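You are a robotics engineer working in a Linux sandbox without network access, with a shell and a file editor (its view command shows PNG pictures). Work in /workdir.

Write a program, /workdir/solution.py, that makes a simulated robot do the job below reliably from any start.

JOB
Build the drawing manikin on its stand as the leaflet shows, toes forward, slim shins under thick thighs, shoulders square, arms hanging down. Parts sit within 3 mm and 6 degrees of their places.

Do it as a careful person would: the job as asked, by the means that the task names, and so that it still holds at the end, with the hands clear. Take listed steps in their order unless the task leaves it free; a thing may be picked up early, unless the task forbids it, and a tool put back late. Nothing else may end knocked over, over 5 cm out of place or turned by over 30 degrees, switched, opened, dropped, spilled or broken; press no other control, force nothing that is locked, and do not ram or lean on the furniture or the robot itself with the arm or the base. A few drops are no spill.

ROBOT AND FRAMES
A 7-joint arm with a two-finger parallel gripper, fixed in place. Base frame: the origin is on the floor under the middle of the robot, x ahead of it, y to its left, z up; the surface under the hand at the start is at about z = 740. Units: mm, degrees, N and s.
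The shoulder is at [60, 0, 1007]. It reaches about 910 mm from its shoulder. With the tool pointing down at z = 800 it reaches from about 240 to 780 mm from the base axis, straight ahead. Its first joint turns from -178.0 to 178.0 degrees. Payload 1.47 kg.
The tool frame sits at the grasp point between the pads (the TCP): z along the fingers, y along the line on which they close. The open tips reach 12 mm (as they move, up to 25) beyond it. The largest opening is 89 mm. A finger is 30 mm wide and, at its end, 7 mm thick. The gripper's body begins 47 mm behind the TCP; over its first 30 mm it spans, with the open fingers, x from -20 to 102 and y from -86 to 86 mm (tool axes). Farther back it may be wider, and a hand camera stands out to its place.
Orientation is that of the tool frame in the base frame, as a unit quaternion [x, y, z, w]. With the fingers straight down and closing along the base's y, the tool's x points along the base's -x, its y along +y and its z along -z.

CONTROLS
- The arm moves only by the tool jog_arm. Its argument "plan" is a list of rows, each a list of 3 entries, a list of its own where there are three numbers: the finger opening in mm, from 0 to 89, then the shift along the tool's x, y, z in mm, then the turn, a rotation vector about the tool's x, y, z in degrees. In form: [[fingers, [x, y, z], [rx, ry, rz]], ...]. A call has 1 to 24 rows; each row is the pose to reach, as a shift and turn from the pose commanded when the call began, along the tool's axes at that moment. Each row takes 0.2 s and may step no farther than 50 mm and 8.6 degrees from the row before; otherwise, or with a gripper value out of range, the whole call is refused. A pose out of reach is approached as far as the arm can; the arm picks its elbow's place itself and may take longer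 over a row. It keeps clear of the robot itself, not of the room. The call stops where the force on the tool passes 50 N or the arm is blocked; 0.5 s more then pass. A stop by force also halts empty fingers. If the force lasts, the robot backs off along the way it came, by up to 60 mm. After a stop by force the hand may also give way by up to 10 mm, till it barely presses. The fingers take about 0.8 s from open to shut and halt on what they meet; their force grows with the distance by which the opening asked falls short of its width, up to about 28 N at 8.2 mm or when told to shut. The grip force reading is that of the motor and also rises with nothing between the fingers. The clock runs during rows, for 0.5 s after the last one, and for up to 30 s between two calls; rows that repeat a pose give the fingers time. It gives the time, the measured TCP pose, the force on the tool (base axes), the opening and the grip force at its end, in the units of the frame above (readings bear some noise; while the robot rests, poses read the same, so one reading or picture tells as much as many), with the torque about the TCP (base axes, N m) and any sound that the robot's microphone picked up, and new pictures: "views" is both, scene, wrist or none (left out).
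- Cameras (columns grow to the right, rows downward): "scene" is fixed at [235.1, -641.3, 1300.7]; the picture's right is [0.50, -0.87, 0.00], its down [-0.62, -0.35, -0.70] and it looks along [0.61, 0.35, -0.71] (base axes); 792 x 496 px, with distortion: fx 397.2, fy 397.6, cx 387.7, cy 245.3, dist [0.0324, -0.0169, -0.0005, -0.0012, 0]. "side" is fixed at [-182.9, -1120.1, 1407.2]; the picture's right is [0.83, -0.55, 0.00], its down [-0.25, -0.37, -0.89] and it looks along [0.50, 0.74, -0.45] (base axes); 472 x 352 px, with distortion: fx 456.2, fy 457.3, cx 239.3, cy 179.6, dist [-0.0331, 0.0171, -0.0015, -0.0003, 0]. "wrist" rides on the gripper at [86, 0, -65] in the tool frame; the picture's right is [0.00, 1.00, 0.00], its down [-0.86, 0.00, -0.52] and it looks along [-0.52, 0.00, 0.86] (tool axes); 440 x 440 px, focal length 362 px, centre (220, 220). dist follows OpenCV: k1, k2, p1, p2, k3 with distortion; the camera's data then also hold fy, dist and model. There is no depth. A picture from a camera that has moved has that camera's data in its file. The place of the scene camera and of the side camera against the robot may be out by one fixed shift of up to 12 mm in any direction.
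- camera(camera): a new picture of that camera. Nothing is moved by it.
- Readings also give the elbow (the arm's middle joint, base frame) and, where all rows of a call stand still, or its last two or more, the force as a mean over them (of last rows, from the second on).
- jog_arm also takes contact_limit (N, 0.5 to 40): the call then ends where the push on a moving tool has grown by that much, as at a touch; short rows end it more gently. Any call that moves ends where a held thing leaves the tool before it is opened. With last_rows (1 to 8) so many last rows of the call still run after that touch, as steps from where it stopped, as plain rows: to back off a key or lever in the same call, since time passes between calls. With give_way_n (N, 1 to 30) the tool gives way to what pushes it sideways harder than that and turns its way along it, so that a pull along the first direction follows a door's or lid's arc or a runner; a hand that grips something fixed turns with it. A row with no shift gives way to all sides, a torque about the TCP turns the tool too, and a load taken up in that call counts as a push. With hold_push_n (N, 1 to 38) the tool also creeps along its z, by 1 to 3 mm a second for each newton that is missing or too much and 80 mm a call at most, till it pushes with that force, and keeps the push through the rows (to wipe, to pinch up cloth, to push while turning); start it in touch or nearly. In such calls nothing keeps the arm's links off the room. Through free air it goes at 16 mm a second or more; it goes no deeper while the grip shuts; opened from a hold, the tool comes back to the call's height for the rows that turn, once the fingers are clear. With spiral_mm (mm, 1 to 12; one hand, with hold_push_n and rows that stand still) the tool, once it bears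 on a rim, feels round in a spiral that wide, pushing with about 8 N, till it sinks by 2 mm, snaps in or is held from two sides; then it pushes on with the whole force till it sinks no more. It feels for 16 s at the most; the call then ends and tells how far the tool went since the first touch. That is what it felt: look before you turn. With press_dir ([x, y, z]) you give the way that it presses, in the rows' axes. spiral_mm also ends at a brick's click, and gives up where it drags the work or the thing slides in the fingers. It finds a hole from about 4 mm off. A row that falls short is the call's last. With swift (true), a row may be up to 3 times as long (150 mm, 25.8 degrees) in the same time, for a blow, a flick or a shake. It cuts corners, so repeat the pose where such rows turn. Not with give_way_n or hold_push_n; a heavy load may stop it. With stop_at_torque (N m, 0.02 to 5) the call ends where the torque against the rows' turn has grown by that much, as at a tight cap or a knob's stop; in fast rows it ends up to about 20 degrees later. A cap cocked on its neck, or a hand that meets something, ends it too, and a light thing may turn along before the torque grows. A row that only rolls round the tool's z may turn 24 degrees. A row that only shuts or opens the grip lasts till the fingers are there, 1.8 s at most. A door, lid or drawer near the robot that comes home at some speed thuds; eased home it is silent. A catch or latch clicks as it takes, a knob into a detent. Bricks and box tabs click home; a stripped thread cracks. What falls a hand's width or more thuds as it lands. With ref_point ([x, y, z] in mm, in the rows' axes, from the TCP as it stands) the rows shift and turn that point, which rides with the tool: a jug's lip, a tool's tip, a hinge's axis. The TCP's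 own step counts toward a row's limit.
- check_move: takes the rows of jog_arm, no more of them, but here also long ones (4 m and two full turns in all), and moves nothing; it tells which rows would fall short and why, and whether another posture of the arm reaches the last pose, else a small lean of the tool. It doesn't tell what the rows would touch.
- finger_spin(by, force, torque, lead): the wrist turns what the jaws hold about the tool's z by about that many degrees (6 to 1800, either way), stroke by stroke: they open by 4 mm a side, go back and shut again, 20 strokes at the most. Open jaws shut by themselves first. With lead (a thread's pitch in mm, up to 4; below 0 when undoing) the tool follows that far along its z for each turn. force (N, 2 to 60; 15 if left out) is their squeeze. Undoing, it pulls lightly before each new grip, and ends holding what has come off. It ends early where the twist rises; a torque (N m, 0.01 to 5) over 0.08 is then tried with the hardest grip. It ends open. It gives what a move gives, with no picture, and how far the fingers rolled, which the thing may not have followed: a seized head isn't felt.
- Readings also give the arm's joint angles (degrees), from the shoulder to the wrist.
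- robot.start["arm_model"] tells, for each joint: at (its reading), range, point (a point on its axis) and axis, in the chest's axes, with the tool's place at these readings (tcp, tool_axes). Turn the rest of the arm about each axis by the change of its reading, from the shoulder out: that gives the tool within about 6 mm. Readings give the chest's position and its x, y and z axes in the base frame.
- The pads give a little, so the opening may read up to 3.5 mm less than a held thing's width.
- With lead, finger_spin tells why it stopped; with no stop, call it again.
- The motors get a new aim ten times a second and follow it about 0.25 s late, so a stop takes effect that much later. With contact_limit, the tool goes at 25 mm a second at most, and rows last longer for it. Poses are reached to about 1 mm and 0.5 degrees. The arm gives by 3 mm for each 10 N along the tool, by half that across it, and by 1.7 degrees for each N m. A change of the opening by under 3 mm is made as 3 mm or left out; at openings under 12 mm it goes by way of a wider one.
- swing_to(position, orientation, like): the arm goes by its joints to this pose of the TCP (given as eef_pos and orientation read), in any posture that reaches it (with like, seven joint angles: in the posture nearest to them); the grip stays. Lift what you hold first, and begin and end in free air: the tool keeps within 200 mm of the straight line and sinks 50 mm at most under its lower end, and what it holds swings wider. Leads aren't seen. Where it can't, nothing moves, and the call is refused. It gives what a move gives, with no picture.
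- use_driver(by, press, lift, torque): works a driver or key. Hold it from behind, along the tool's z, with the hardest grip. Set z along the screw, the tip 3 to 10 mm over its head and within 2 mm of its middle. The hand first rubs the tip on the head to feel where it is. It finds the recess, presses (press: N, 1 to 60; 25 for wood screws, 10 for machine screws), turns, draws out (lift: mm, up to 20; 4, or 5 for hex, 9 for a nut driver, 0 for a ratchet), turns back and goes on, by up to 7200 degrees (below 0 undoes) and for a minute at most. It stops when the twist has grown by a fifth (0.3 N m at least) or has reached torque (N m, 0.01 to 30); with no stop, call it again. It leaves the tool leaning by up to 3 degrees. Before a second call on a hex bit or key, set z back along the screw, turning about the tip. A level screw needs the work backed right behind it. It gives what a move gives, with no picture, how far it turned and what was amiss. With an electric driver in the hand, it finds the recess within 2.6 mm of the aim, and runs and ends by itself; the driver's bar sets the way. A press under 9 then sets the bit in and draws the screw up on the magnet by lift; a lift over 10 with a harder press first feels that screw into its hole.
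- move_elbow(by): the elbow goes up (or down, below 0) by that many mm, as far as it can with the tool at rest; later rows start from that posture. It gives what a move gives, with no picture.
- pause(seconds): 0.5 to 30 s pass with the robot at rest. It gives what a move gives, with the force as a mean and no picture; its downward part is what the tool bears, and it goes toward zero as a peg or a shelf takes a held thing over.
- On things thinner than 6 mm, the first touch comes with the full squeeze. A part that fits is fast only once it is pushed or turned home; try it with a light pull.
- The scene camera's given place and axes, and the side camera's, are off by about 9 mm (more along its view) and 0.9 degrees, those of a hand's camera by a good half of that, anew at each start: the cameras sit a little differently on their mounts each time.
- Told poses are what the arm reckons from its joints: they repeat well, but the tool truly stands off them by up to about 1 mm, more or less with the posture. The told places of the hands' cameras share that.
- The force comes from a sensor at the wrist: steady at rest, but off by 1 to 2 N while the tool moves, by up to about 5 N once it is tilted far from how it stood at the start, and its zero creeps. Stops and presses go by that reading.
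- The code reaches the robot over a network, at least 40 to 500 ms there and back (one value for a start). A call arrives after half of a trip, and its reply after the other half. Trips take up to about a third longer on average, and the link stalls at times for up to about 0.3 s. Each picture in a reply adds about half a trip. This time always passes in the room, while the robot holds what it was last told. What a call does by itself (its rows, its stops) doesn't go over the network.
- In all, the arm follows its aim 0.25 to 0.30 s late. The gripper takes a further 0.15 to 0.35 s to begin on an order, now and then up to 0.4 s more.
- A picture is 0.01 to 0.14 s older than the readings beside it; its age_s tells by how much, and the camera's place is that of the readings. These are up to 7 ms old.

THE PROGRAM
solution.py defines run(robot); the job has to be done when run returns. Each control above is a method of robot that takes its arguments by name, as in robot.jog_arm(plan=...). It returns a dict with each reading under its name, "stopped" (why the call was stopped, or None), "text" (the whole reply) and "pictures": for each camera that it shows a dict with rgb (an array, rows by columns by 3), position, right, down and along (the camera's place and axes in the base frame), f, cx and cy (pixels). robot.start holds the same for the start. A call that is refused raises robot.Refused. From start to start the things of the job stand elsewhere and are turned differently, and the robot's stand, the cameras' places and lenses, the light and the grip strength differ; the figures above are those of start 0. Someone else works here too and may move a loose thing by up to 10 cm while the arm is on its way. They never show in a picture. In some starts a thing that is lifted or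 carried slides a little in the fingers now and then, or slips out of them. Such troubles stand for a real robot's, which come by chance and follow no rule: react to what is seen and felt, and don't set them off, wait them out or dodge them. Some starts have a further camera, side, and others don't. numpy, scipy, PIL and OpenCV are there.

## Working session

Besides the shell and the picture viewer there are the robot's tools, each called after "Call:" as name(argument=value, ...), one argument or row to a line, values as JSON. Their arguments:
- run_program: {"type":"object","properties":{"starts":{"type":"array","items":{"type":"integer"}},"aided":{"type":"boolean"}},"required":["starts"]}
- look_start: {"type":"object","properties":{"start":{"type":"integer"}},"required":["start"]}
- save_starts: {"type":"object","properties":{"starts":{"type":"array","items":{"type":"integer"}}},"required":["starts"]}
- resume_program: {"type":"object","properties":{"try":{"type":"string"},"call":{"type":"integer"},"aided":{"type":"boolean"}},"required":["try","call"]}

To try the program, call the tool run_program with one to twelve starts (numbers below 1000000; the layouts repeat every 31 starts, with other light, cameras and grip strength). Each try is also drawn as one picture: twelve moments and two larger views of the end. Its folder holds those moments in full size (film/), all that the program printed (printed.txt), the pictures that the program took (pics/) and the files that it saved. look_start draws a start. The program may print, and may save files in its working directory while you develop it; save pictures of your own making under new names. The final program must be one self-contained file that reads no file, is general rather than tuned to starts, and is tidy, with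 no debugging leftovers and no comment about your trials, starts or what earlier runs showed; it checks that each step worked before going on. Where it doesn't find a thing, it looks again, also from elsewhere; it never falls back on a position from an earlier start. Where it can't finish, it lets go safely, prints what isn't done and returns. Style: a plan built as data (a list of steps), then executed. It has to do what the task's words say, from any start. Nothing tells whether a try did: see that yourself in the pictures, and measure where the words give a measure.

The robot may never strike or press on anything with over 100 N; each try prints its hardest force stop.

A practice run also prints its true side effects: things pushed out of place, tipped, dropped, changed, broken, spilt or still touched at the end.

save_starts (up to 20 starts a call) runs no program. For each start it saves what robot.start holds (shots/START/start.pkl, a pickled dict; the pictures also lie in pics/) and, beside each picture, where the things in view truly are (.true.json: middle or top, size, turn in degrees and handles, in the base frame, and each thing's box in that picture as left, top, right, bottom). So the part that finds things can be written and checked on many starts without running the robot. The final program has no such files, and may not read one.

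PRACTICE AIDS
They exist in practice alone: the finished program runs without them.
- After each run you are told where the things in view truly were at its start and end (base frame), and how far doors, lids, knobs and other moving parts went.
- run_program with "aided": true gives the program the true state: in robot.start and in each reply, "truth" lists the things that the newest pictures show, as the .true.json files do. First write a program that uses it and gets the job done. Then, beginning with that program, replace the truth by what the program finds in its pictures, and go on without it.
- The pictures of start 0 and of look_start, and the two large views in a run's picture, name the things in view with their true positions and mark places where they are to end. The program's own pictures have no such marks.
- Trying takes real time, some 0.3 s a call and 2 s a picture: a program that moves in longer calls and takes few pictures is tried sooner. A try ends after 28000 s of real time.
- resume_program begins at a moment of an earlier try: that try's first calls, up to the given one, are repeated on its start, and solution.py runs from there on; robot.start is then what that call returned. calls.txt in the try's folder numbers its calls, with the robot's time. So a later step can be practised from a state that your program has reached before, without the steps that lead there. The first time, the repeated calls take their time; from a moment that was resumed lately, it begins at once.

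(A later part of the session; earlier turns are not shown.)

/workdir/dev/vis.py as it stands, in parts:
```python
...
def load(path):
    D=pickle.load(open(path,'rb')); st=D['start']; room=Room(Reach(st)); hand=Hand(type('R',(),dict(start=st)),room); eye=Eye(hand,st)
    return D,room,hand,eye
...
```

```bash
cd /workdir/dev/src; cat 6_builder.py; cat ../devtail.py
```

```text
# --------------------------------------------------------------------------- building

# Where to feel for a pin, around the place at which it was seen; x is the camera's bearing.
PECKS = np.vstack([np.zeros((2, 3))] + [carry(turn(np.outer(turns, Z)), X * radius) for radius, turns in (
    (1.5, (0, 180, 60, 240, 120, 300)), (2.9, (0, 180, 36, 216, 144, 324, 72, 252, 108, 288)))])


class Builder:
    """The plan's actions. way_out leads from where the hand works into free air."""

    def __init__(self, robot):
        self.room = Room(Reach(robot.start))
        self.hand, self.planner = Hand(robot, self.room), Planner(self.room)
        self.scout = Scout(robot, self.hand)
        self.done, self.way_out, self.lay_with = set(), 0 * Z, Z

    def steps_left(self):
        return [step for step in PLAN if step.name not in (self.scout.parts if step.part else self.done)]

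    # Handling

    def take(self, grasp, lift=CLEAR):
        """Looks at a part once more, grips and lifts it, unless it lies otherwise than thought."""
        hand, eye, thing = self.hand, self.scout.eye, grasp.thing
        hand.grip(grasp.way.opening)
        hand.travel(grasp.pick.empty)
        view, before, self.lay_with = self.scout.snap(), thing.centre(), thing.up()
        eye.fit_loose([view], thing)
        if eye.stray_wood(view, thing.centre(), 90):
            raise Trouble(f"something new lies by the {thing.shape.name}")
        note("take", thing.shape.name, grasp.cost, grasp.way.cost, vec(grasp.hold), thing.centre() - before, thing.match, thing.support)  #D
        if thing.match < 0.55 or norm(thing.centre() - before) > 6:
            raise Trouble(f"the {thing.shape.name} is not where it was")
        if angle(thing.up(), self.lay_with) < 18:
            self.close_in(grasp)
            self.way_out = Z * CLEAR
            hand.move(shift(Z * lift) @ hand.aim, step=15)
            self.way_out = Z * (CLEAR - lift)

    def close_in(self, grasp):
        """Goes straight to the part and grips it."""
        hand, way = self.hand, grasp.way
        pose = grasp.thing.pose @ grasp.hold @ way.roll
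        pose = shift(Z * max(2 - self.room.floor_space(pose[None], way.grip.width)[0], 0)) @ pose
        self.way_out = origin(hand.pose - pose)
        hand.move(shift(unit(self.way_out) * min(80, norm(self.way_out))) @ pose)
        hand.move(pose, step=6, touch=5)
        self.close_on(grasp, way.roll)

    def close_on(self, grasp, roll):
        """Closes the fingers, which centre the part between them and right it by roll."""
        hand, thing, way = self.hand, grasp.thing, grasp.way
        hand.grip(0)
        note("width", hand.width, origin(hand.pose - hand.aim))  #D
        if not -4 < hand.width - way.grip.width < 2.5:
            hand.grip(way.opening)
            raise Trouble(f"the fingers missed the {thing.shape.name}")
        held = roll @ inv(hand.pose) @ thing.pose
        hand.gripped = shift(-Y * carry(held, way.grip.point)[1]) @ held
        hand.load = (thing, hand.gripped)

    def leave(self):
        """Opens the fingers and draws back.

        Beside a hung arm the inner finger keeps outwards, or it would drag the figure along.
        """
        hand, thing = self.hand, self.hand.load[0]
        hand.load = None
        hand.grip(min(hand.width + room_to_leave(thing.shape), OPEN))
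        back = -15 * axis(hand.aim, 2)
        if thing.is_arm() and thing.home is not None:
            outward = axis(thing.pose, 0)
            hand.move(shift(1.2 * outward) @ hand.aim)
            back += outward * max(3.5 - back @ outward, 0)
        hover = self.planner.hover(hand.aim[None], hand.opening)[0]
        self.way_out = origin(hover - hand.aim)
        hand.move(shift(back) @ hand.aim, step=2.5)
        hand.glide(hover, step=15)
        self.way_out = 0 * Z

    def set_down(self, goal):
        """Lowers the part in the fingers to the goal, or until it touches, and lets go."""
        hand = self.hand
        pose = goal @ inv(hand.load[1])
        self.way_out = Z * CLEAR
        hand.glide(shift(Z * min(20, origin(hand.aim - pose)[2])) @ pose, step=20, touch=6)
        hand.glide(shift(-3 * Z) @ pose, step=1.5, touch=3)
        self.leave()

    def fetch(self, step):
        """Brings the step's part before its place, if need be by way of a better spot."""
        later = self.steps_left()[1:]
        for patience in (130, 250, np.inf, np.inf, np.inf):
            grasp, direct = self.planner.next_grasp(self.room.stand.pose, step, later, patience)
            self.take(grasp)
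            if not self.hand.load:
                continue
            self.hand.travel(grasp.place.laden)
            if direct:
                return grasp
            self.scout.fit_load(self.scout.snap())
            self.set_down(grasp.goal)
            self.room.settle(grasp.thing)
            self.scout.eye.fit_loose([self.scout.snap()], grasp.thing, WIDE)
            note("parked", grasp.thing.up(), grasp.thing.match)  #D
            if grasp.thing.match < 0.6:
                self.scout.take_stock()
        raise Trouble(f"there is no good grip on the {step.part}")

    def sight(self, grasp, step, offsets):
        """Measures the part in the fingers and the figure, from two offsets and from the start."""
        hand, room, scout, views = self.hand, self.room, self.scout, []
        pose = room.reach.forward(grasp.place.laden[None])[0]
        joints = room.reach.follow(pose @ offsets, grasp.place.laden)
        free = joints[room.space(joints, hand.width, room.obstacles(but=[grasp.thing]), hand.load) > 12]
        for posture in [*free[:2], grasp.place.laden]:
            hand.travel(posture)
            views.append(scout.fit_load(scout.snap()))
        scout.fit_figure(views, stand_too=step.on == ["stand"])
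        note("sight", len(views), [(name, vec(inv(room.stand.pose @ scout.parts[name].home) @ scout.parts[name].pose), scout.parts[name].match, scout.parts[name].support) for name in step.on])  #D
        grip = grasp.way.grip
        aside, _, ahead = carry(hand.load[1], np.array(grip.point))
        if (grasp.thing.support < -15 or norm(turn_vector(hand.load[1] @ grasp.hold)) > 25
                or abs(aside) > max(grip.asides) + 3 or ahead > finger_tip(grip.width) + 1
                or step.action == "hang" and grasp.thing.marks < -0.2):
            raise Trouble(f"the {step.part} sits badly in the fingers")
        if not all(scout.stays(scout.parts[name]) for name in step.on):
            raise Trouble("the figure is not as it was left")

    def finish(self, step, grasp):
        """Lets go of a mounted part and checks that it stays."""
        scout, thing = self.scout, grasp.thing
        thing.home = inv(self.room.stand.pose) @ grasp.goal
        scout.parts[step.name] = thing
        self.leave()
        scout.fit_figure([scout.snap()])
        note("after", step.name, vec(inv(self.room.stand.pose @ thing.home) @ thing.pose), scout.misfit(thing), thing.match, thing.support)  #D
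        if not scout.stays(thing):
            raise Trouble(f"the {step.name} did not stay in its place")

    def give_up(self):
        """Puts down what is in the fingers; if there is no other way, just where the hand is."""
        try:
            self.free_hand(None)
        except Trouble:
            if self.hand.load:
                self.hand.glide(shift(-500 * Z) @ self.hand.aim, step=5, touch=4)
                self.leave()

    # The plan's actions

    def free_hand(self, step):
        """Backs out and puts down what is still in the fingers after a trouble."""
        hand, room = self.hand, self.room
        if hand.load:
            thing, held = hand.load
            hand.load = None
            hand.grip(0)
            if hand.width > 2.5:
                hand.load = (thing, held)
            else:
                room.things.remove(thing)
        hand.glide(shift(self.way_out) @ hand.aim, step=5)
        self.way_out = 0 * Z
        if hand.load:
            self.scout.fit_load(self.scout.snap())
            goals, costs = self.planner.parking(thing, self.lay_with)
            poses = goals @ inv(hand.load[1])
            places = self.planner.stations(poses, hand.width, hand.width + 8, room.obstacles(but=[thing]), Z * CLEAR)
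            costs += [place.cost for place in places] + angle(axis(poses, 2), -Z) ** 2 / 100
            if costs.min() == np.inf:
                raise Trouble(f"there is no place to put the {thing.shape.name} down")
            hand.travel(places[costs.argmin()].laden)
            self.set_down(goals[costs.argmin()])

    def take_stock(self, step):
        self.scout.take_stock()

    def set_stand(self, step):
        """Turns the stand, if need be, to where the hand can reach both shoulders."""
        stand = self.room.stand
        if len(self.scout.parts) > 1:
            return
        degrees = self.planner.stand_turn(stand)
        note("turn", degrees)  #D
        if degrees:
            grasp = self.planner.twist(stand, degrees)
            self.take(grasp, lift=3)
            self.hand.move(about(stand.pose, turn(Z * degrees)) @ self.hand.aim)
            self.set_down(shift(-3 * Z) @ level(stand.pose))
            stand.pose = shift(0, 0, origin(grasp.goal - stand.pose)[2]) @ level(stand.pose)
            self.scout.fit_figure(self.scout.figure_views(), stand_too=True)
            note("stand", vec(inv(grasp.goal) @ stand.pose), stand.match, stand.marks)  #D
            if stand.match < 0.5 or norm(turn_vector(inv(grasp.goal) @ stand.pose)) > 8:
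                raise Trouble("the stand did not turn with the hand")
        if axis(stand.pose, 1) @ origin(stand.pose) < 0:
            stand.pose = stand.pose @ turn(Z * 180)

    def set_upright(self, step):
        """Straightens the figure if it has come to lean."""
        body = [thing for thing in self.scout.figure() if not thing.is_arm()]
        top = max(body, key=self.scout.misfit)
        if self.scout.misfit(top)[0] > 4:
            self.set_right(top)
            self.scout.find_mounted(self.scout.figure_views())

    def set_right(self, thing):
        """Moves a mounted part to its place; those under it follow as it is lifted a little."""
        grasp = self.planner.mounted_grasp(thing)
        self.hand.grip(grasp.way.opening)
        self.hand.travel(grasp.pick.empty)
        self.close_in(grasp)
        if not thing.is_arm():
            for pose in (thing.pose, grasp.goal):
                self.push(pose, (0, 0, 2), 2, touch=6)
        self.push(grasp.goal, (0, 0, 0), 1, touch=4)
        self.leave()

    def stack(self, step):
        """Lowers a part over the pin, or the two pins, below it."""
        hand = self.hand
        grasp = self.fetch(step)
        home = inv(self.room.stand.pose) @ grasp.goal
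        for pecks in (PECKS[:8], PECKS, PECKS):
            self.sight(grasp, step, shift(np.outer((55, -55, 35, -35), Y)))
            grasp = grasp._replace(goal=self.room.stand.pose @ home)
            self.way_out = Z * (step.depth + STAND_OFF)
            if self.feel_for_pin(self.over_pins(step, grasp.goal), pecks) and self.seat(step, grasp):
                return self.finish(step, grasp)
            hand.move(shift(Z * origin(grasp.place.pose + shift(self.way_out) - hand.aim)[2]) @ hand.aim, step=6)
            self.way_out = 0 * Z
        raise Trouble(f"the {step.name} does not go on its pin")

    def over_pins(self, step, goal):
        """The pose in which the part's holes meet the tips of the pins as they were seen."""
        owners = [self.scout.parts[name] for name in step.on]
        tips = np.array([min(map(owner.point, owner.shape.tips), key=lambda tip: norm(tip - origin(goal)))
                         for owner in owners])
        twist = wrap(heading(tips[0] - tips[-1]) - heading(axis(goal, 0)), 180) if len(tips) > 1 else 0
        note("pins", tips.mean(0) - origin(goal), twist)  #D
        return shift(tips.mean(0) - origin(goal)) @ goal @ turn(Z * twist)

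    def feel_for_pin(self, entry, pecks):
        """Dips the part at one spot after the other until it sinks over the pin.

        The camera can't tell well how far off the part is; the first touch does.
        """
        hand = self.hand
        pose = entry @ inv(hand.load[1])
        ray = origin(entry - pose @ self.scout.eye.mount())
        hand.move(shift(12 * Z) @ pose, step=15)
        for number, offset in enumerate(carry(turn(Z * heading(ray)), pecks)):
            if not hand.glide(shift(offset + 2.5 * Z) @ pose, step=3, touch=3):
                hand.glide(shift(offset - 6.5 * Z) @ pose, step=0.75, touch=3)
            height = origin(hand.pose - pose)[2]
            note("peck", pecks[number][:2], origin(hand.pose - pose) @ turn(Z * heading(ray))[:3, :3])  #D
            if height < -4.5:
                return True
            hand.move(shift(Z * max(2.5 - height, 2.5)) @ hand.aim)
            if number == 0:
                pose = shift(ray / min(ray[2], -norm(ray) / 2) * np.clip(height, -1.5, 6)) @ pose
        return False

    def seat(self, step, grasp):
        """Pushes the part down its pin; tells whether it is on it.

        A part that binds is never pulled back, for it would lift the figure. Where the pin
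        has come through a short part, it hides it, and the depth alone tells.
        """
        hand, thing, goal = self.hand, grasp.thing, grasp.goal
        for force in (4, 6, 9, 14):
            beside = origin(thing.pose - goal) * (1, 1, 0)
            self.push(shift(beside / 2) @ goal, (0, 0, -5), 1.2, touch=force)
            note("seat", force, vec(inv(goal) @ thing.pose))  #D
            if not -1.5 < origin(thing.pose - goal)[2] < step.depth - thing.shape.points[:, 2].max():
                self.scout.fit_load(self.scout.snap())
            error = inv(goal) @ thing.pose
            note("seated", vec(error))  #D
            if norm(origin(error)[:2]) > 4 or angle(axis(error, 2), Z) > 9:
                return False
            if origin(error)[2] < 2:
                return True
            if force > 4:
                self.regrip(step, grasp)
        self.leave()
        raise Trouble(f"the {step.name} binds on its pin")

    def regrip(self, step, grasp):
        """Lets the part settle on its pin, and takes it anew."""
        hand, eye, thing = self.hand, self.scout.eye, grasp.thing
        hand.load = None
        hand.grip(hand.width + 8)
        self.way_out = origin(self.planner.hover(hand.aim[None], hand.opening)[0] - hand.aim)
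        view, thing.pose = self.scout.snap(), grasp.goal
        eye.search([view], [thing], grasp.goal, shift(np.outer(np.arange(0, step.depth, 0.7), Z)))
        eye.fit([view], [Guess([thing], thing.pose, (0.7, 0.7, 2, 0.1, 0.1, 10))], WIDE)
        note("regrip", vec(inv(grasp.goal) @ thing.pose), thing.match)  #D
        if thing.match < 0.4:
            raise Trouble(f"the {step.name} did not stay on its pin")
        hand.move(thing.pose @ grasp.hold, step=3, touch=4)
        self.close_on(grasp, np.eye(4))

    def hang(self, step):
        """Brings an arm's pin into the shoulder's hole.

        The figure yields to the pin without a force to feel, so the camera has to tell
        whether the pin is in. It sees least well how far forward the hole is.
        """
        grasp = self.fetch(step)
        goal, inward = grasp.goal, np.cross(Z, -grasp.hold[0, :3])
        offsets = shift(15, 0, -10) @ turn(np.outer((32, 24, 16, 8, 0), inward))
        for aside in (0, 0, 1.5, -1.5, 2.8, -2.8):
            self.sight(grasp, step, offsets)
            holes = self.scout.parts["chest"].point(SHOULDER * [(1, 1, 1), (-1, 1, 1)])
            mouth = min(holes, key=lambda point: norm(point - origin(goal)))
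            entry = shift(mouth - carry(goal, ARM_PIN)) @ goal @ shift(Y * aside)
            note("mouth", aside, origin(inv(goal) @ entry))  #D
            self.way_out = axis(goal, 0) * (step.depth + STAND_OFF)
            self.push(entry, (5, 0, 0), 8)
            note("before", origin(inv(entry) @ grasp.thing.pose))  #D
            self.ease(entry, -6)
            if self.pin_gap(grasp) < step.depth - 3:
                return self.work_in(step, grasp, shift(Z * origin(entry - goal)[2]) @ goal)
            self.push(entry, (5, 0, 0), 1)
            self.push(entry, (STAND_OFF, 0, 0), 10)
            self.way_out = 0 * Z
        raise Trouble(f"the {step.name} does not find its hole")

    def push(self, frame, offset, step, touch=None):
        """Moves the part in the fingers to the offset from the frame; tells if it was stopped."""
        return self.hand.glide(frame @ shift(offset) @ inv(self.hand.load[1]), step, touch)

    def ease(self, frame, along):
        """Leans the arm's pin on the figure and moves it up and down a little.

        Whenever the pin comes level with the hole, the figure's weight slides it farther on.
        """
        self.push(frame, (along, 0, 0), 1.2)
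        for rise in (1.6, -1.2, 1, 0):
            stop = self.push(frame, (along, 0, rise), 0.35, touch=3)  #D
            note("ease", rise, stop, origin(inv(frame) @ self.hand.load[0].pose))  #D
            continue  #D
            self.push(frame, (along, 0, rise), 0.35, touch=3)

    def pin_gap(self, grasp):
        """How much of the pin of the arm in the fingers shows outside the chest."""
        scout, arm = self.scout, grasp.thing
        view, upper = scout.snap(), [scout.parts["chest"], scout.parts["head"]]
        view.blocked |= grown(view.silhouette(arm), 4)
        figure = arm.pose @ inv(grasp.goal) @ self.room.stand.pose
        for thing in scout.figure()[3:]:
            thing.pose = figure @ thing.home
        scout.eye.search([view], upper, arm.pose, shift(np.outer(np.arange(1, -21, -0.4), X)))
        gap = -origin(inv(arm.pose) @ (upper[0].pose - figure @ upper[0].home))[0]
        note("gap", gap)  #D
        return gap

    def work_in(self, step, grasp, home):
        """Pushes the caught pin home, which also brings the figure upright."""
        self.ease(home, 4)
        along = -0.3
        for past, allowed in ((3, 1.3), (5, 1.3), (7, 2.3)):
            self.ease(home, -past)
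            self.push(home, (along, 0, 0), 1)
            gap = self.pin_gap(grasp)
            if gap < allowed:
                return self.finish(step, grasp)
            along = max(along - gap, -2.5)
        raise Trouble(f"the {step.name} does not go home")

    def inspect(self, step):
        """Looks at the figure from all round, and sets right what is out of place."""
        scout = self.scout
        for _ in range(5):
            scout.find_mounted(scout.figure_views())
            if self.steps_left() != [step]:
                raise Trouble("a part has come off")
            for name, thing in scout.parts.items():  #D
                note("final", name, vec(inv(self.room.stand.pose @ thing.home) @ thing.pose), scout.misfit(thing), thing.match)  #D
            amiss = [name for name, thing in scout.parts.items() if not scout.in_place(thing)]
            if not amiss:
                return
            self.set_right(scout.parts["head" if "head" in amiss else amiss[0]])
        raise Trouble("not in place: " + ", ".join(amiss))


def run(robot):
    """Does the plan's steps in order; after a trouble it starts over with what is left."""
    builder, failures = Builder(robot), Counter()
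    begin(builder)  #D
    while steps := builder.steps_left():
        step = steps[0]
        note("STEP", step.name)  #D
        try:
            getattr(builder, step.action)(step)
            builder.done.add(step.name)
        except (Trouble, robot.Refused) as trouble:
            print(f"{step.name}: {trouble}")
            note("TROUBLE", trouble)  #D
            builder.done.clear()
            failures[step.name] += 1
            if failures[step.name] == TRIES:
                builder.give_up()
                print("Not done:", ", ".join(left.name for left in steps if left.part) or step.name)
                return
    print("The manikin is built.")


import pickle, time, os, sys, traceback
np.set_printoptions(precision=2, suppress=True, linewidth=220)
T0, NV, B = time.time(), [0], []
def vec(T): return np.r_[origin(T), turn_vector(T)]
def fmt(x):
    if isinstance(x, (float, np.floating)): return "%.2f" % x
    if isinstance(x, (list, tuple)): return "(" + " ".join(map(fmt, x)) + ")"
    return str(x)
def note(*a):
    with open("notes.txt", "a") as f: print("%4d %3d" % (time.time() - T0, NV[0]), *map(fmt, a), file=f)
def begin(b): B.append(b); pickle.dump(dict(b.hand.robot.start), open("start.pkl", "wb"))
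def log_view(s, reply):
    NV[0] += 1; h, e, r = s.hand, s.eye, s.room
    names = {id(t): n for n, t in s.parts.items()}
    d = dict(gripped=h.gripped, aim=h.aim, opening=h.opening, pic=reply["pictures"]["wrist"], truth=reply.get("truth"), pose=h.pose, joints=h.joints, width=h.width, error=e.error, white=e.white, vividness=e.vividness, board=r.board, studs=r.studs,
             things=[(t.shape.name, t.pose, t.home, names.get(id(t)), bool(h.load and h.load[0] is t)) for t in r.things])
    os.makedirs("v", exist_ok=True); pickle.dump(d, open("v/%03d.pkl" % NV[0], "wb"))
_read0 = Hand._read
def _read1(self, reply):
    if reply.get("stopped"):
        with open("stops.txt", "a") as f: print("%4d %3d" % (time.time() - T0, NV[0]), np.round(reply["eef_pos"]), reply["gripper_width"], np.round(reply["ft_force"], 1), reply["stopped"], file=f)
    if "sound" in reply.get("text", "").lower() or "thud" in reply.get("text", ""):
        with open("stops.txt", "a") as f: print("%4d %3d" % (time.time() - T0, NV[0]), "SOUND", [l for l in reply["text"].splitlines() if "thud" in l or "sound" in l.lower()], file=f)
    return _read0(self, reply)
Hand._read = _read1
```

```bash
cd /workdir/runs; ls | tail -14; grep -H TROUBLE 036_*/notes.txt; echo; grep -H "after .* arm" 036_*/notes.txt; echo; for s in 43 54; do grep -B8 -A6 -m1 TROUBLE 036_start$s/notes.txt; echo; done
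```

```text
035_start17
035_start2
036_start43
036_start53
036_start54
036_start55
036_start57
036_start58
036_start59
036_start60
036_start62
036_start66
036_start67
036_start71
036_start43/notes.txt:1001  60 TROUBLE the fingers missed the waist ball
036_start54/notes.txt: 340  15 TROUBLE the fingers missed the stand
036_start60/notes.txt: 810  31 TROUBLE the foot slipped in the fingers
036_start62/notes.txt: 459  23 TROUBLE the foot sits badly in the fingers
036_start62/notes.txt: 675  39 TROUBLE the foot slipped in the fingers
036_start62/notes.txt: 907  59 TROUBLE the foot slipped in the fingers
036_start62/notes.txt:1051  74 TROUBLE the foot slipped in the fingers

036_start43/notes.txt:1690  98 after left arm [ -4.32 -10.62  -0.12  -4.89   2.16  -0.04] (4.31 5.34) 1.00 158.00
036_start43/notes.txt:1929 105 after right arm [-0.23  2.09 -0.22  0.63  0.05  0.21] (1.27 0.63) 1.00 139.00
036_start53/notes.txt:1662  86 after left arm [-1.7   5.89 -0.56  2.5   0.65  0.36] (2.74 2.58) 1.00 143.00
036_start53/notes.txt:1885  93 after right arm [-1.33 -0.82 -0.33 -0.12  0.56 -0.37] (0.94 0.57) 1.00 145.00
036_start54/notes.txt:1980 101 after left arm [-1.8  -0.66 -0.41 -0.41  0.97  0.23] (0.66 1.06) 0.99 138.00
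036_start54/notes.txt:2221 108 after right arm [-1.41 -1.1  -0.27 -0.76  0.78 -0.3 ] (0.46 1.09) 0.98 130.00
036_start55/notes.txt:1418  78 after left arm [-1.84  0.06 -1.44  0.11  0.59 -0.55] (1.78 0.60) 1.00 145.00
036_start55/notes.txt:1651  85 after right arm [-0.71  0.94 -0.76  0.1   0.33  0.31] (1.14 0.34) 1.00 144.00
036_start57/notes.txt:1787  89 after left arm [ -3.59 -12.14  -0.12  -5.24   2.01  -0.65] (5.20 5.61) 0.99 144.00
036_start57/notes.txt:2000  96 after right arm [-0.82 -0.27 -0.32  0.09  0.41 -0.47] (0.57 0.42) 1.00 126.00
036_start58/notes.txt:1569  84 after left arm [-2.    2.96 -1.15  1.48  0.75  0.72] (1.82 1.66) 1.00 126.00
036_start58/notes.txt:1767  91 after right arm [-0.5   0.08 -0.72  0.52  0.32 -0.35] (0.96 0.61) 0.99 130.00
036_start59/notes.txt:1746  86 after left arm [-0.67 -9.2  -0.83 -3.89  0.56  0.24] (4.09 3.93) 1.00 152.00
036_start59/notes.txt:2032  93 after right arm [-2.62 10.21 -0.14  3.87  1.49  0.73] (5.05 4.15) 1.00 166.00
036_start60/notes.txt:2085 104 after left arm [ -2.62 -11.69  -0.37  -5.22   2.03   0.55] (4.71 5.60) 0.98 153.00
036_start60/notes.txt:2336 111 after right arm [-2.98 11.64 -0.24  4.69  1.6  -0.47] (5.41 4.96) 0.94 121.00
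036_start62/notes.txt:2126 147 after left arm [ -4.27 -11.33  -0.29  -5.33   2.27  -0.24] (4.39 5.79) 0.96 132.00
036_start62/notes.txt:2359 154 after right arm [-0.21  2.88  0.12  0.72  0.45  0.64] (1.96 0.85) 0.99 140.00
036_start66/notes.txt:1882  86 after left arm [-2.62 -8.63 -1.18 -3.87  2.06 -0.39] (3.71 4.38) 1.00 157.00
036_start66/notes.txt:2155  93 after right arm [-1.82 11.68  0.06  4.82  0.98 -1.19] (5.22 4.92) 1.00 137.00
036_start67/notes.txt:1649  83 after left arm [-3.01 -9.32  0.18 -4.46  1.38 -0.46] (3.51 4.67) 1.00 141.00
036_start67/notes.txt:1920  90 after right arm [-2.86 11.54  0.74  4.84  1.78  1.33] (5.08 5.16) 1.00 140.00
036_start71/notes.txt:1733  87 after left arm [-1.83 -0.47 -0.73 -0.14  0.62 -0.2 ] (1.28 0.63) 1.00 130.00
036_start71/notes.txt:2237 107 after right arm [-1.12  0.4  -0.47 -0.33  0.55  0.72] (1.05 0.65) 0.94 114.00

 942  57 peck [0. 0.] [ 0.21 -0.59 -6.09]
 952  57 seat 4 [-0.71  0.09 -0.81 -0.07 -0.15 -0.4 ]
 960  58 load hips [-0.45  0.    0.38  0.21  0.1  -0.1 ] 0.62 0.68 68.00
 960  58 seated [-0.79  0.16 -0.68  0.12 -0.02 -0.4 ]
 981  59 after hips [-0.27  0.27 -0.78  0.18 -0.57 -0.44] (0.92 0.74) 1.00 182.00
 981  59 STEP waist ball
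 993  60 take waist ball 23.16 7.50 [ -0.     0.    29.71 127.28 127.28  -0.  ] [-0.33  0.28 -0.  ] 1.00 132.00
 999  60 width 0.00 [ 0.66 -0.09  0.49]
1001  60 TROUBLE the fingers missed the waist ball
1001  60 STEP free hand
1005  60 STEP overview
1100  74 filled left foot 0.99
1100  74 filled right foot 0.99
1100  74 filled left shin 0.99
1100  74 filled right shin 1.00

 234  14 patch 56 head [617.24 -10.17 778.64] [ 0. -0.  1.] 1.00 1.00
 247  14 patch 27 shin [715.15 282.82 784.17] [-0.   -0.01  1.  ] 1.07 1.00
 259  14 patch 20 shin [120.07 403.7  774.98] [ 0. -0.  1.] 1.01 0.98
 290  14 stock [-4.85  2.58  0.01  0.15  0.21 -0.  ] [422.71 355.88 749.  ] [416.31 346.   749.    -0.     0.     2.67] () (stand)
 290  14 STEP stand
 299  14 turn 20
 330  15 take stand 0 0 [ -0.     0.    48.19 127.28 127.28  -0.  ] [ 0.33  0.37 -0.  ] 0.94 413.00
 338  15 width 0.00 [ 0.36 -0.87 -0.19]
 340  15 TROUBLE the fingers missed the stand
 340  15 STEP free hand
 345  15 STEP overview
 428  29 filled left foot 0.02
 428  29 filled right foot 0.00
 428  29 filled left shin 0.02
 428  29 filled right shin 0.00
```

```bash
cd /workdir; ls runs/036_start43; cat runs/036_start62/stops.txt | head -40
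```

```text
calls.txt
film
film.png
notes.txt
pics
printed.txt
solution.py
start.pkl
stops.txt
v
 375  15 [ 459. -176.  800.] 45.2 [-0.4  0.1  0.7] stopped in row 3: the force on the tool changed by as much as was asked; the commanded pose now lies on the row's line, as far along as the tool got
 498  24 [559.  15. 779.] 19.5 [-0.1 -0.4  0.9] stopped in row 16: the force on the tool changed by as much as was asked; the commanded pose now lies on the row's line, as far along as the tool got
 675  39 [525.  17. 872.] 0.0 [-0.1 -0.7  0.4] the held thing left the tool; the commanded pose is now the measured one
 675  39 SOUND ['heard: thud']
 855  57 [ 480. -182.  828.] 19.5 [ 0.  -0.4  0.8] stopped in row 8: the force on the tool changed by as much as was asked; the commanded pose now lies on the row's line, as far along as the tool got
 863  57 [ 480. -183.  826.] 19.5 [ 0.  -0.8  0.7] stopped in row 9: the force on the tool changed by as much as was asked; the commanded pose now lies on the row's line, as far along as the tool got
 883  57 [ 480. -183.  798.] 19.5 [ 0.2 -0.7  0.6] stopped in row 23: the force on the tool changed by as much as was asked; the commanded pose now lies on the row's line, as far along as the tool got
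 907  59 [516.  55. 840.] 0.0 [-0.3 -0.5  0. ] stopped in row 5: the held thing left the tool; the commanded pose is now the measured one
1051  74 [517.  58. 866.] 0.0 [-0.1  0.4  0.8] stopped in row 7: the held thing left the tool; the commanded pose is now the measured one
1227  92 [ 451. -156.  826.] 19.5 [-0.5 -0.5  0.6] stopped in row 9: the force on the tool changed by as much as was asked; the commanded pose now lies on the row's line, as far along as the tool got
1233  92 [ 452. -154.  827.] 19.5 [-0.7 -0.7  0.7] stopped in row 6: the force on the tool changed by as much as was asked; the commanded pose now lies on the row's line, as far along as the tool got
1242  92 [ 453. -154.  827.] 19.5 [-0.3 -0.4  0.8] stopped in row 6: the force on the tool changed by as much as was asked; the commanded pose now lies on the row's line, as far along as the tool got
1260  92 [ 451. -156.  797.] 19.5 [-0.5 -0.7  0.4] stopped in row 22: the force on the tool changed by as much as was asked; the commanded pose now lies on the row's line, as far along as the tool got
1319  97 [ 475. -190.  846.] 21.5 [-0.3 -0.9  0.8] stopped in row 10: the force on the tool changed by as much as was asked; the commanded pose now lies on the row's line, as far along as the tool got
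1395 103 [ 445. -165.  846.] 21.5 [ 0.  -0.8  0.7] stopped in row 8: the force on the tool changed by as much as was asked; the commanded pose now lies on the row's line, as far along as the tool got
1479 109 [ 475. -190.  921.] 28.0 [-0.9 -0.6  1. ] stopped in row 11: the force on the tool changed by as much as was asked; the commanded pose now lies on the row's line, as far along as the tool got
1549 115 [ 442. -162.  921.] 28.8 [-0.3 -1.   1. ] stopped in row 11: the force on the tool changed by as much as was asked; the commanded pose now lies on the row's line, as far along as the tool got
1622 121 [ 459. -176.  966.] 38.5 [-0.5 -1.   0.9] stopped in row 10: the force on the tool changed by as much as was asked; the commanded pose now lies on the row's line, as far along as the tool got
1716 127 [ 460. -176.  997.] 30.5 [-1.2 -0.7  1.3] stopped in row 4: the force on the tool changed by as much as was asked; the commanded pose now lies on the row's line, as far along as the tool got
1800 132 [ 460. -176. 1038.] 39.2 [-0.7 -0.9  1.7] stopped in row 11: the force on the tool changed by as much as was asked; the commanded pose now lies on the row's line, as far along as the tool got
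1885 138 [ 458. -174. 1097.] 32.8 [-0.7 -0.9  1.6] stopped in row 11: the force on the tool changed by as much as was asked; the commanded pose now lies on the row's line, as far along as the tool got
2039 145 [ 481. -223.  980.] 16.5 [ 0.  -0.4  0.7] stopped in row 9: the force on the tool changed by as much as was asked; the commanded pose now lies on the row's line, as far along as the tool got
```

```bash
cd /workdir/dev; cat tmp/f3.py; python tmp/f3.py 036_43 59 66 "waist ball"; python tmp/f3.py 036_54 13 22 stand; grep -n "" /workdir/runs/036_start54/calls.txt | sed -n 60,100p | cut -c1-200
```

```text
import sys; sys.path.insert(0,'/workdir/dev')
from bench import *
run=sys.argv[1]; names=sys.argv[4].split(',')
for n in range(int(sys.argv[2]),int(sys.argv[3])):
    D=pickle.load(open(rd(run)+'/v/%03d.pkl'%n,'rb')); print(n,origin(D['pose']).round(),D['joints'].round(),*[f"{a[:2]}{np.int32(b)}{c:.0f}/{d}" for a,b,c,d in tr(run,n,names)])
59 [ 407.  475. 1030.] [  51.   23.    4.   77.   -2.   80. -140.] wa[ 87 524 759]100/0
60 [ 87. 524. 874.] [ 82.  16.   5. 112.  -2.  51.  -7.] wa[ 87 524 759]100/0
61 [ 103.  677. 1050.] [ 81.  37.   3.  55.  11.  79. -51.] wa[132 498 759]99/0
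62 [ 172.  602. 1026.] [ 80.  29.  -1.  67.   1.  84. -54.] wa[132 498 759]99/0
63 [ 295.  470. 1026.] [ 67.  10.  -4.  95.   1.  76. -70.] wa[132 498 759]99/0
64 [ 418.  338. 1026.] [ 54.   4. -11. 103.   1.  74. -90.] wa[132 498 759]99/0
65 [ 541.  207. 1027.] [  24.   10.   -0.   95.   -0.   76. -109.] wa[132 498 759]99/0
13 [410. 315. 907.] [ 42.   4.   0. 123.  -0.  53. 142.] st[416 346 774]2/0
14 [446. 334. 907.] [ 40.  11.   1. 113.  -0.  56.  62.] st[416 346 774]2/0
15 [417. 346. 891.] [ 42.  10.   2. 118.  -0.  52. -48.] st[416 346 774]2/0
16 [ 596.  191. 1026.] [  20.   18.   -1.   84.    0.   78. -115.] st[430 427 774]-16/0
17 [ 470.  317. 1026.] [ 31.   8.   7.  98.  -1.  75. -96.] st[430 427 774]-16/0
18 [ 342.  444. 1027.] [ 55.  10.   3.  96.  -0.  75. -77.] st[430 427 774]-16/0
19 [ 216.  571. 1026.] [ 73.  24.   3.  76.  -1.  80. -60.] st[430 427 774]-16/0
20 [ 141.  645. 1048.] [ 77.  29.   2.  67.  12.  76. -58.] st[430 427 774]-16/0
21 [ 250.  521. 1026.] [ 70.  15.  -0.  88.   0.  76. 115.] st[430 427 774]-16/0
60:60 115.5 s camera
61:61 117.7 s swing_to
62:62 118.9 s pause
63:63 119.0 s camera
64:64 120.5 s swing_to
65:65 121.7 s pause
66:66 121.8 s camera
67:67 123.3 s swing_to
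68:68 124.4 s pause
69:69 124.6 s camera
70:70 126.0 s swing_to
71:71 127.2 s pause
72:72 127.3 s camera
73:73 130.9 s swing_to
74:74 133.5 s swing_to
75:75 134.6 s pause
76:76 134.8 s camera
77:77 137.0 s swing_to
78:78 138.2 s pause
79:79 138.3 s camera
80:80 139.9 s swing_to
81:81 141.1 s pause
82:82 141.2 s camera
83:83 142.7 s swing_to
84:84 143.9 s pause
85:85 144.1 s camera
86:86 145.4 s swing_to
87:87 146.6 s pause
88:88 146.8 s camera
89:89 150.8 s swing_to
90:90 151.9 s pause
91:91 152.0 s camera
92:92 155.4 s swing_to
93:93 156.6 s pause
94:94 156.7 s camera
95:95 160.4 s swing_to
96:96 164.0 s swing_to
97:97 165.2 s pause
98:98 165.4 s camera
99:99 168.0 s swing_to
100:100 169.1 s pause
```

```bash
cd /workdir/runs; for s in 43 60 66 67 59; do echo == $s; sed -n '/after left arm/,$p' 036_start$s/notes.txt | grep -E "after|final (left|right) arm|final head|STEP|width|TROUBLE"; done
```

```text
== 43
1690  98 after left arm [ -4.32 -10.62  -0.12  -4.89   2.16  -0.04] (4.31 5.34) 1.00 158.00
1690  98 STEP right arm
1717  99 width 16.00 [0.23 0.22 0.03]
1929 105 after right arm [-0.23  2.09 -0.22  0.63  0.05  0.21] (1.27 0.63) 1.00 139.00
1929 105 STEP last look
1965 109 final head [ 0.09 -0.68 -0.77  0.09  0.04 -1.36] (1.06 0.10) 1.00
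1965 109 final left arm [-2.15 -9.12 -0.82 -4.33  2.02  1.13] (3.48 4.78) 0.99
1965 109 final right arm [-1.43  3.77 -0.67  1.16  0.3   1.18] (2.53 1.20) 1.00
2033 109 width 16.80 [ 0.    0.06 -0.29]
2085 113 final head [-0.56 -0.53 -0.77 -0.13  0.31 -1.49] (0.98 0.34) 1.00
2085 113 final left arm [-1.84 -0.05 -0.81  0.04  0.61  0.65] (1.31 0.61) 0.98
2085 113 final right arm [-1.11  3.06 -0.69  0.88  0.46  0.65] (2.06 0.99) 1.00
== 60
2085 104 after left arm [ -2.62 -11.69  -0.37  -5.22   2.03   0.55] (4.71 5.60) 0.98 153.00
2085 104 STEP right arm
2104 105 width 16.10 [ 0.35 -0.17 -0.69]
2336 111 after right arm [-2.98 11.64 -0.24  4.69  1.6  -0.47] (5.41 4.96) 0.94 121.00
2336 111 STEP last look
2364 115 final head [-0.09 -0.15 -0.7  -0.06  0.41  1.29] (0.72 0.41) 1.00
2364 115 final left arm [-1.45 -7.61 -0.61 -3.9   1.79  1.09] (2.63 4.29) 0.98
2364 115 final right arm [-3.17 11.18 -0.51  4.81  1.62  1.1 ] (4.89 5.07) 1.00
2406 115 width 16.70 [0.02 0.33 0.35]
2448 119 final head [ 0.23 -0.13 -0.79 -0.17  0.2   1.24] (0.86 0.26) 1.00
2448 119 final left arm [-0.73  0.27 -0.6  -0.08  0.03  0.66] (0.98 0.09) 0.97
2448 119 final right arm [-3.29 11.76 -0.6   5.07  1.72  0.69] (5.12 5.36) 1.00
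2531 119 width 16.40 [-0.06  0.15  0.41]
2582 123 final head [-0.27 -0.31 -0.72  0.06  0.03 -2.02] (0.84 0.06) 1.00
2582 123 final left arm [-0.51  0.17 -0.54 -0.15  0.07  0.21] (0.78 0.16) 0.98
2582 123 final right arm [-1.87 -2.82 -0.87 -1.2   0.87  0.21] (1.66 1.48) 1.00
== 66
1882  86 after left arm [-2.62 -8.63 -1.18 -3.87  2.06 -0.39] (3.71 4.38) 1.00 157.00
1882  86 STEP right arm
1911  87 width 16.30 [ 0.07 -0.04  0.3 ]
2155  93 after right arm [-1.82 11.68  0.06  4.82  0.98 -1.19] (5.22 4.92) 1.00 137.00
2155  93 STEP last look
2189  97 final head [-0.29  0.61 -0.73  0.47 -0.04 -3.55] (0.88 0.47) 0.99
2189  97 final left arm [-1.72 -1.82 -1.26 -0.15  2.19 -2.44] (2.46 2.19) 1.00
2189  97 final right arm [-2.34 10.3  -0.25  5.56  1.07 -2.46] (3.05 5.66) 0.97
2233  97 width 16.70 [-0.13  0.35  0.62]
2287 101 final head [ 0.23  0.77 -0.81  0.42 -0.32 -1.89] (0.98 0.53) 1.00
2287 101 final left arm [-1.68 -3.26 -1.31 -0.57  2.21 -2.01] (3.17 2.28) 1.00
2287 101 final right arm [-1.64  1.98 -0.75  1.29  0.7  -2.02] (1.09 1.47) 0.97
2360 101 width 16.30 [-0.08  0.32  0.5 ]
2417 105 final head [-0.9  -0.33 -0.71  0.27 -0.19 -0.05] (1.31 0.33) 0.99
2417 105 final left arm [-1.5   2.53 -0.83  1.26  0.37 -1.18] (1.56 1.31) 1.00
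2417 105 final right arm [-1.01 -0.72 -0.78  0.32  0.87 -1.18] (1.42 0.93) 0.99
== 67
1649  83 after left arm [-3.01 -9.32  0.18 -4.46  1.38 -0.46] (3.51 4.67) 1.00 141.00
1649  83 STEP right arm
1679  84 width 16.10 [-0.04  0.23 -0.12]
1920  90 after right arm [-2.86 11.54  0.74  4.84  1.78  1.33] (5.08 5.16) 1.00 140.00
1920  90 STEP last look
1949  94 final head [-0.25  0.37 -0.72 -0.35  0.34  1.85] (0.91 0.48) 0.99
1949  94 final left arm [-2.18 -9.81 -0.62 -4.56  1.77  0.39] (3.78 4.89) 0.99
1949  94 final right arm [-3.47 12.09 -0.33  5.36  1.83  0.42] (5.03 5.67) 1.00
2021  94 width 16.80 [ 0.06  0.26 -0.01]
2070  98 final head [ 0.2  -0.31 -0.58 -0.38  0.31  1.62] (0.69 0.48) 0.99
2070  98 final left arm [-1.72  0.52 -0.65  0.03  0.54  0.3 ] (1.29 0.54) 1.00
2070  98 final right arm [-2.88 11.88 -0.29  5.39  1.91  0.34] (4.69 5.72) 1.00
2106  98 width 16.30 [ 0.2  -0.34 -0.47]
2148 102 final head [ 0.56 -0.38 -0.56 -0.15  0.2  -0.75] (0.92 0.25) 0.98
2148 102 final left arm [-1.46  0.04 -0.53  0.02  0.28  0.22] (1.21 0.28) 1.00
2148 102 final right arm [-1.06  0.67 -0.59  0.15  0.62  0.22] (0.79 0.64) 1.00
== 59
1746  86 after left arm [-0.67 -9.2  -0.83 -3.89  0.56  0.24] (4.09 3.93) 1.00 152.00
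1746  86 STEP right arm
1771  87 width 16.10 [-0.05  0.26 -0.09]
2032  93 after right arm [-2.62 10.21 -0.14  3.87  1.49  0.73] (5.05 4.15) 1.00 166.00
2032  93 STEP last look
2065  97 final head [-1.04 -0.13 -0.61  0.12  0.2  -1.26] (1.14 0.23) 1.00
2065  97 final left arm [-1.25 -0.94 -0.84 -0.78  1.26 -0.07] (0.98 1.48) 0.99
2065  97 final right arm [-2.14  9.52 -0.51  4.7   1.44 -0.07] (3.29 4.92) 1.00
2111  97 width 17.50 [-0.27  0.03 -0.27]
2151 101 final head [-0.8   0.07 -0.62 -0.14  0.27  0.15] (0.92 0.30) 1.00
2151 101 final left arm [-1.2  -0.85 -0.85 -0.46  1.25 -0.51] (1.02 1.33) 0.98
2151 101 final right arm [-1.76  1.38 -0.78  1.03  0.92 -0.51] (0.96 1.38) 1.00
```

View /workdir/start0/pics/000_scene.png

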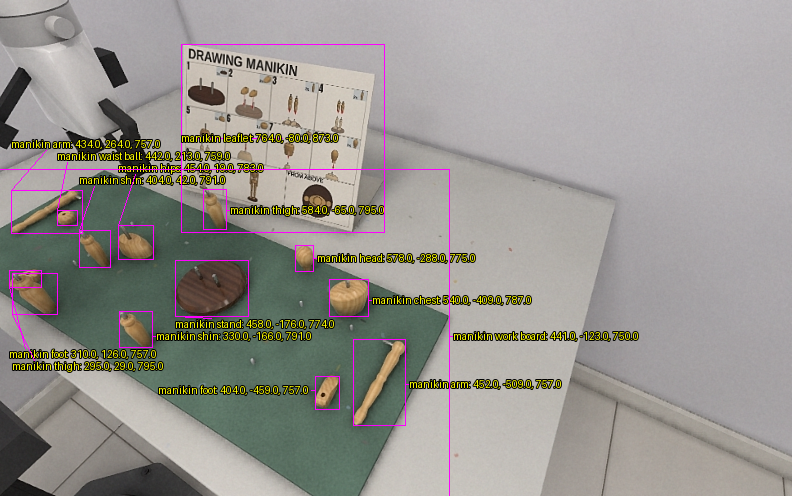

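```bash
cd /workdir/dev; cat tmp/fin.py; ls ../shots | tr '\n' ' '; cat ../shots/0/pics/*scene*.true.json | head -c 2500; cat bench.py | head -40
```

```text
import sys,glob,pickle,numpy as np
for d in sorted(sum((glob.glob(f'/workdir/runs/{r}_*') for r in sys.argv[1:]),[])):
    if 'is built' not in open(d+'/printed.txt').read(): continue
    T={}
    for f in sorted(glob.glob(d+'/v/*.pkl'))[-4:]:
        for t in pickle.load(open(f,'rb'))['truth'] or []: T[(t['name'][8:],tuple(t['centre']))]=t
    S=[t for (n,_),t in T.items() if n=='stand']
    if not S: continue
    s=S[0]; a=np.radians(s['yaw']); R=np.array([[np.cos(a),np.sin(a)],[-np.sin(a),np.cos(a)]])
    print(d[14:],*[f"{n[:2]}{np.int32(np.round(R@(np.array(c[:2])-s['centre'][:2])))}{c[2]:.0f}/{(t['yaw']-s['yaw']+90)%180-90:.0f}/{t['tilt']}" for (n,c),t in T.items() if n in('foot','hips','chest','arm','head')])
0 1 10 11 12 13 14 15 16 17 18 19 2 20 21 22 23 24 25 26 27 28 29 3 30 31 32 35 39 4 40 41 5 6 7 8 9 {"time_s": 0.0, "things": [{"name": "manikin stand", "centre": [458.0, -176.0, 774.0], "size": [114.0, 114.0, 50.0], "yaw": 94.0, "tilt": 0, "foot_top_z": [749.0, 799.0], "box": [175, 260, 248, 316]}, {"name": "manikin foot", "centre": [310.0, 126.0, 757.0], "size": [21.0, 48.0, 16.0], "yaw": -130.0, "tilt": 0, "foot_top_z": [749.0, 765.0], "box": [9, 270, 41, 287]}, {"name": "manikin shin", "centre": [404.0, 42.0, 791.0], "size": [22.0, 22.0, 84.0], "yaw": 139.0, "tilt": 0, "foot_top_z": [749.0, 833.0], "box": [79, 230, 110, 267]}, {"name": "manikin thigh", "centre": [295.0, 29.0, 795.0], "size": [28.0, 28.0, 92.0], "yaw": -84.0, "tilt": 0, "foot_top_z": [749.0, 841.0], "box": [12, 273, 57, 314]}, {"name": "manikin foot", "centre": [404.0, -459.0, 757.0], "size": [21.0, 48.0, 16.0], "yaw": 100.0, "tilt":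 0, "foot_top_z": [749.0, 765.0], "box": [315, 376, 339, 409]}, {"name": "manikin shin", "centre": [330.0, -166.0, 791.0], "size": [22.0, 22.0, 84.0], "yaw": 21.0, "tilt": 0, "foot_top_z": [749.0, 833.0], "box": [119, 311, 152, 347]}, {"name": "manikin thigh", "centre": [584.0, -65.0, 795.0], "size": [28.0, 28.0, 92.0], "yaw": -3.0, "tilt": 0, "foot_top_z": [749.0, 841.0], "box": [203, 189, 226, 229]}, {"name": "manikin hips", "centre": [454.0, 19.0, 783.0], "size": [68.0, 40.0, 68.0], "yaw": -85.0, "tilt": 0, "foot_top_z": [749.0, 817.0], "box": [118, 225, 153, 259]}, {"name": "manikin waist ball", "centre": [442.0, 213.0, 759.0], "size": [30.0, 30.0, 20.0], "yaw": 168.0, "tilt": 0, "foot_top_z": [749.0, 769.0], "box": [57, 210, 77, 225]}, {"name": "manikin chest", "centre": [540.0, -409.0, 787.0], "size": [61.0, 40.0, 76.0], "yaw": 141.0, "tilt": 0, "foot_top_z": [749.0, 825.0], "box": [329, 279, 368, 316]}, {"name": "manikin head", "centre": [578.0, -288.0, 775.0], "size": [32.0, 32.0, 53.0], "yaw": -145.0, "tilt": 0, "foot_top_z": [749.0, 802.0], "box": [295, 245, 313, 271]}, {"name": "manikin arm", "centre": [434.0, 264.0, 757.0], "size": [37.0, 20.0, 137.0], "yaw": 91.0, "tilt": 88, "foot_top_z": [745.0, 770.0], "box": [11, 190, 82, 233]}, {"name": "manikin arm", "centre": [452.0, -509.0, 757.0], "size": [37.0, 20.0, 137.0], "yaw": -89.0, "tilt": 88, "foot_top_z": [745.0, 770.0], "box": [353, 339, 405, 425]}, {"name": "manikin work board", "centre": [441.0, -123.0, 750.0], "size": [880.0, 320.0, 20.0], "yaw": -89.0, "tilt": 0, "foot_top_z": [740.0, 760.0], "box": [-25, 169, 449, 503]}, {"name": "manikin leaflet", "centre": [764.0, -80.0, 873.0], "sizimport sys; sys.path.insert(0,'/workdir/dev')
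from rv import *
import collections
vis.note=lambda *a:None
def mid(t): return t.point(t.shape.box[0].mean(0))
def err(t,T):
    c=[np.array(g['centre']) for g in T if g['name'][8:]==t.shape.name]
    return min((mid(t)-x for x in c),key=norm) if c else np.full(3,np.nan)
def stock(run):
    d=rd(run); st=pickle.load(open(d+'/start.pkl','rb')); b=Builder(type('R',(),dict(start=st))); s=b.scout; n=[0]; T=list(st['truth'])
    def looks(point,bearings,*a):
        out=[]
        for _ in bearings:
            if n[0]<14: n[0]+=1; out.append(getview(b,run,n[0])); T.extend(pickle.load(open(d+'/v/%03d.pkl'%n[0],'rb'))['truth'])
        return out
    s.looks=looks; t0=time.time(); s.take_stock()
    print(run,'missing',[x.name for x in s.missing()],'err %.2f'%np.mean([norm(err(t,T)[:2]) for t in b.room.things]),'max %.1f'%max(norm(err(t,T)[:2]) for t in b.room.things),'match %.2f min %.2f'%(np.mean([t.match for t in b.room.things]),min(t.match for t in b.room.things)),vec(s.eye.error),'%.0fs'%(time.time()-t0),flush=True)
def loads(runs,step=1):
    R=collections.defaultdict(list)
    for run in runs:
        for f in sorted(glob.glob(rd(run)+'/v/*.pkl'))[14::step]:
            n=int(f[-7:-4]); D=pickle.load(open(f,'rb'))
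            if not any(t[4] for t in D['things']): continue
            b,v=state(run,n); t=b.hand.load[0]; b.scout.fit_load(v); e=err(t,b.truth)@b.hand.pose[:3,:3]
            R[t.shape.name].append([t.match,t.marks,*e,*vec(b.hand.load[1]@inv(b.hand.gripped))[3:]])
    for k,r in R.items(): r=np.array(r); print('%-10s'%k,len(r),'mean',np.nanmean(r,0),'sd',np.nanstd(r,0),'low',(r[:,0]<.7).sum())
if __name__=='__main__':
    runs=['029_0','029_2','029_4','029_5','029_6','029_9']
    if 's' in sys.argv[1]:
        for r in runs: stock(r)
    if 'l' in sys.argv[1]: loads(runs,2)
```

```bash
cd /workdir; python - <<'E'
import json,glob,numpy as np
for s in range(31):
    T={}
    for f in glob.glob(f'shots/{s}/pics/*.true.json'):
        for t in json.load(open(f))['things']: T[t['name']]=t
    b=T.get('manikin work board'); st=T.get('manikin stand')
    print(s, 'board',b['yaw'],b['centre'][:2],'stand',st and st['yaw'], st and st['centre'][:2], 'rel', st and (st['yaw']-b['yaw']+180)%360-180)
E
ls /workdir/pics | head; ls /workdir/dev/tmp | tr '\n' ' '
```

```text
0 board -89.0 [441.0, -123.0] stand 94.0 [458.0, -176.0] rel -177.0
b1.py cont.py e1.py f1.py f2.py f3.py f4.py f5.py f6.py f7.py f8.py fin.py flip.py init.py init1.pkl init13.pkl init21.pkl init3.pkl init30.pkl init4.pkl init8.pkl init9.pkl lay.py lay2.py rock.py slips.py survey.py t1.py t10.py t11.py t12.py t13.py t2.py t3.py t4.py t5.py t6.py t7.py t8.py t9.py Traceback (most recent call last):
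  File "<stdin>", line 7, in <module>
TypeError: 'NoneType' object is not subscriptable
```

```bash
cd /workdir; python - <<'E'
import cv2,glob,json
best=[]
for f in glob.glob('shots/*/pics/*scene*.true.json'):
    for t in json.load(open(f))['things']:
        if 'leaflet' in t['name']:
            l,tp,r,b=t['box']
            if l>=0 and tp>=0 and r<792 and b<496: best.append(((r-l)*(b-tp),f,t['box']))
best.sort(reverse=True); print(best[:5])
ims=[]
for _,f,(l,t,r,b) in best[:2]:
    im=cv2.imread(f.replace('.true.json','.png'))[t:b,l:r]
    ims.append(cv2.resize(im,(800,700),interpolation=cv2.INTER_CUBIC))
cv2.imwrite('/tmp/a.png',cv2.hconcat(ims))
E
```

```text
[(60000, 'shots/29/pics/000_scene.true.json', [161, 53, 401, 303]), (46937, 'shots/40/pics/000_scene.true.json', [353, 45, 540, 296]), (42924, 'shots/31/pics/000_scene.true.json', [471, 98, 667, 317]), (39330, 'shots/17/pics/000_scene.true.json', [238, 58, 409, 288]), (38164, 'shots/0/pics/000_scene.true.json', [181, 44, 384, 232])]
```

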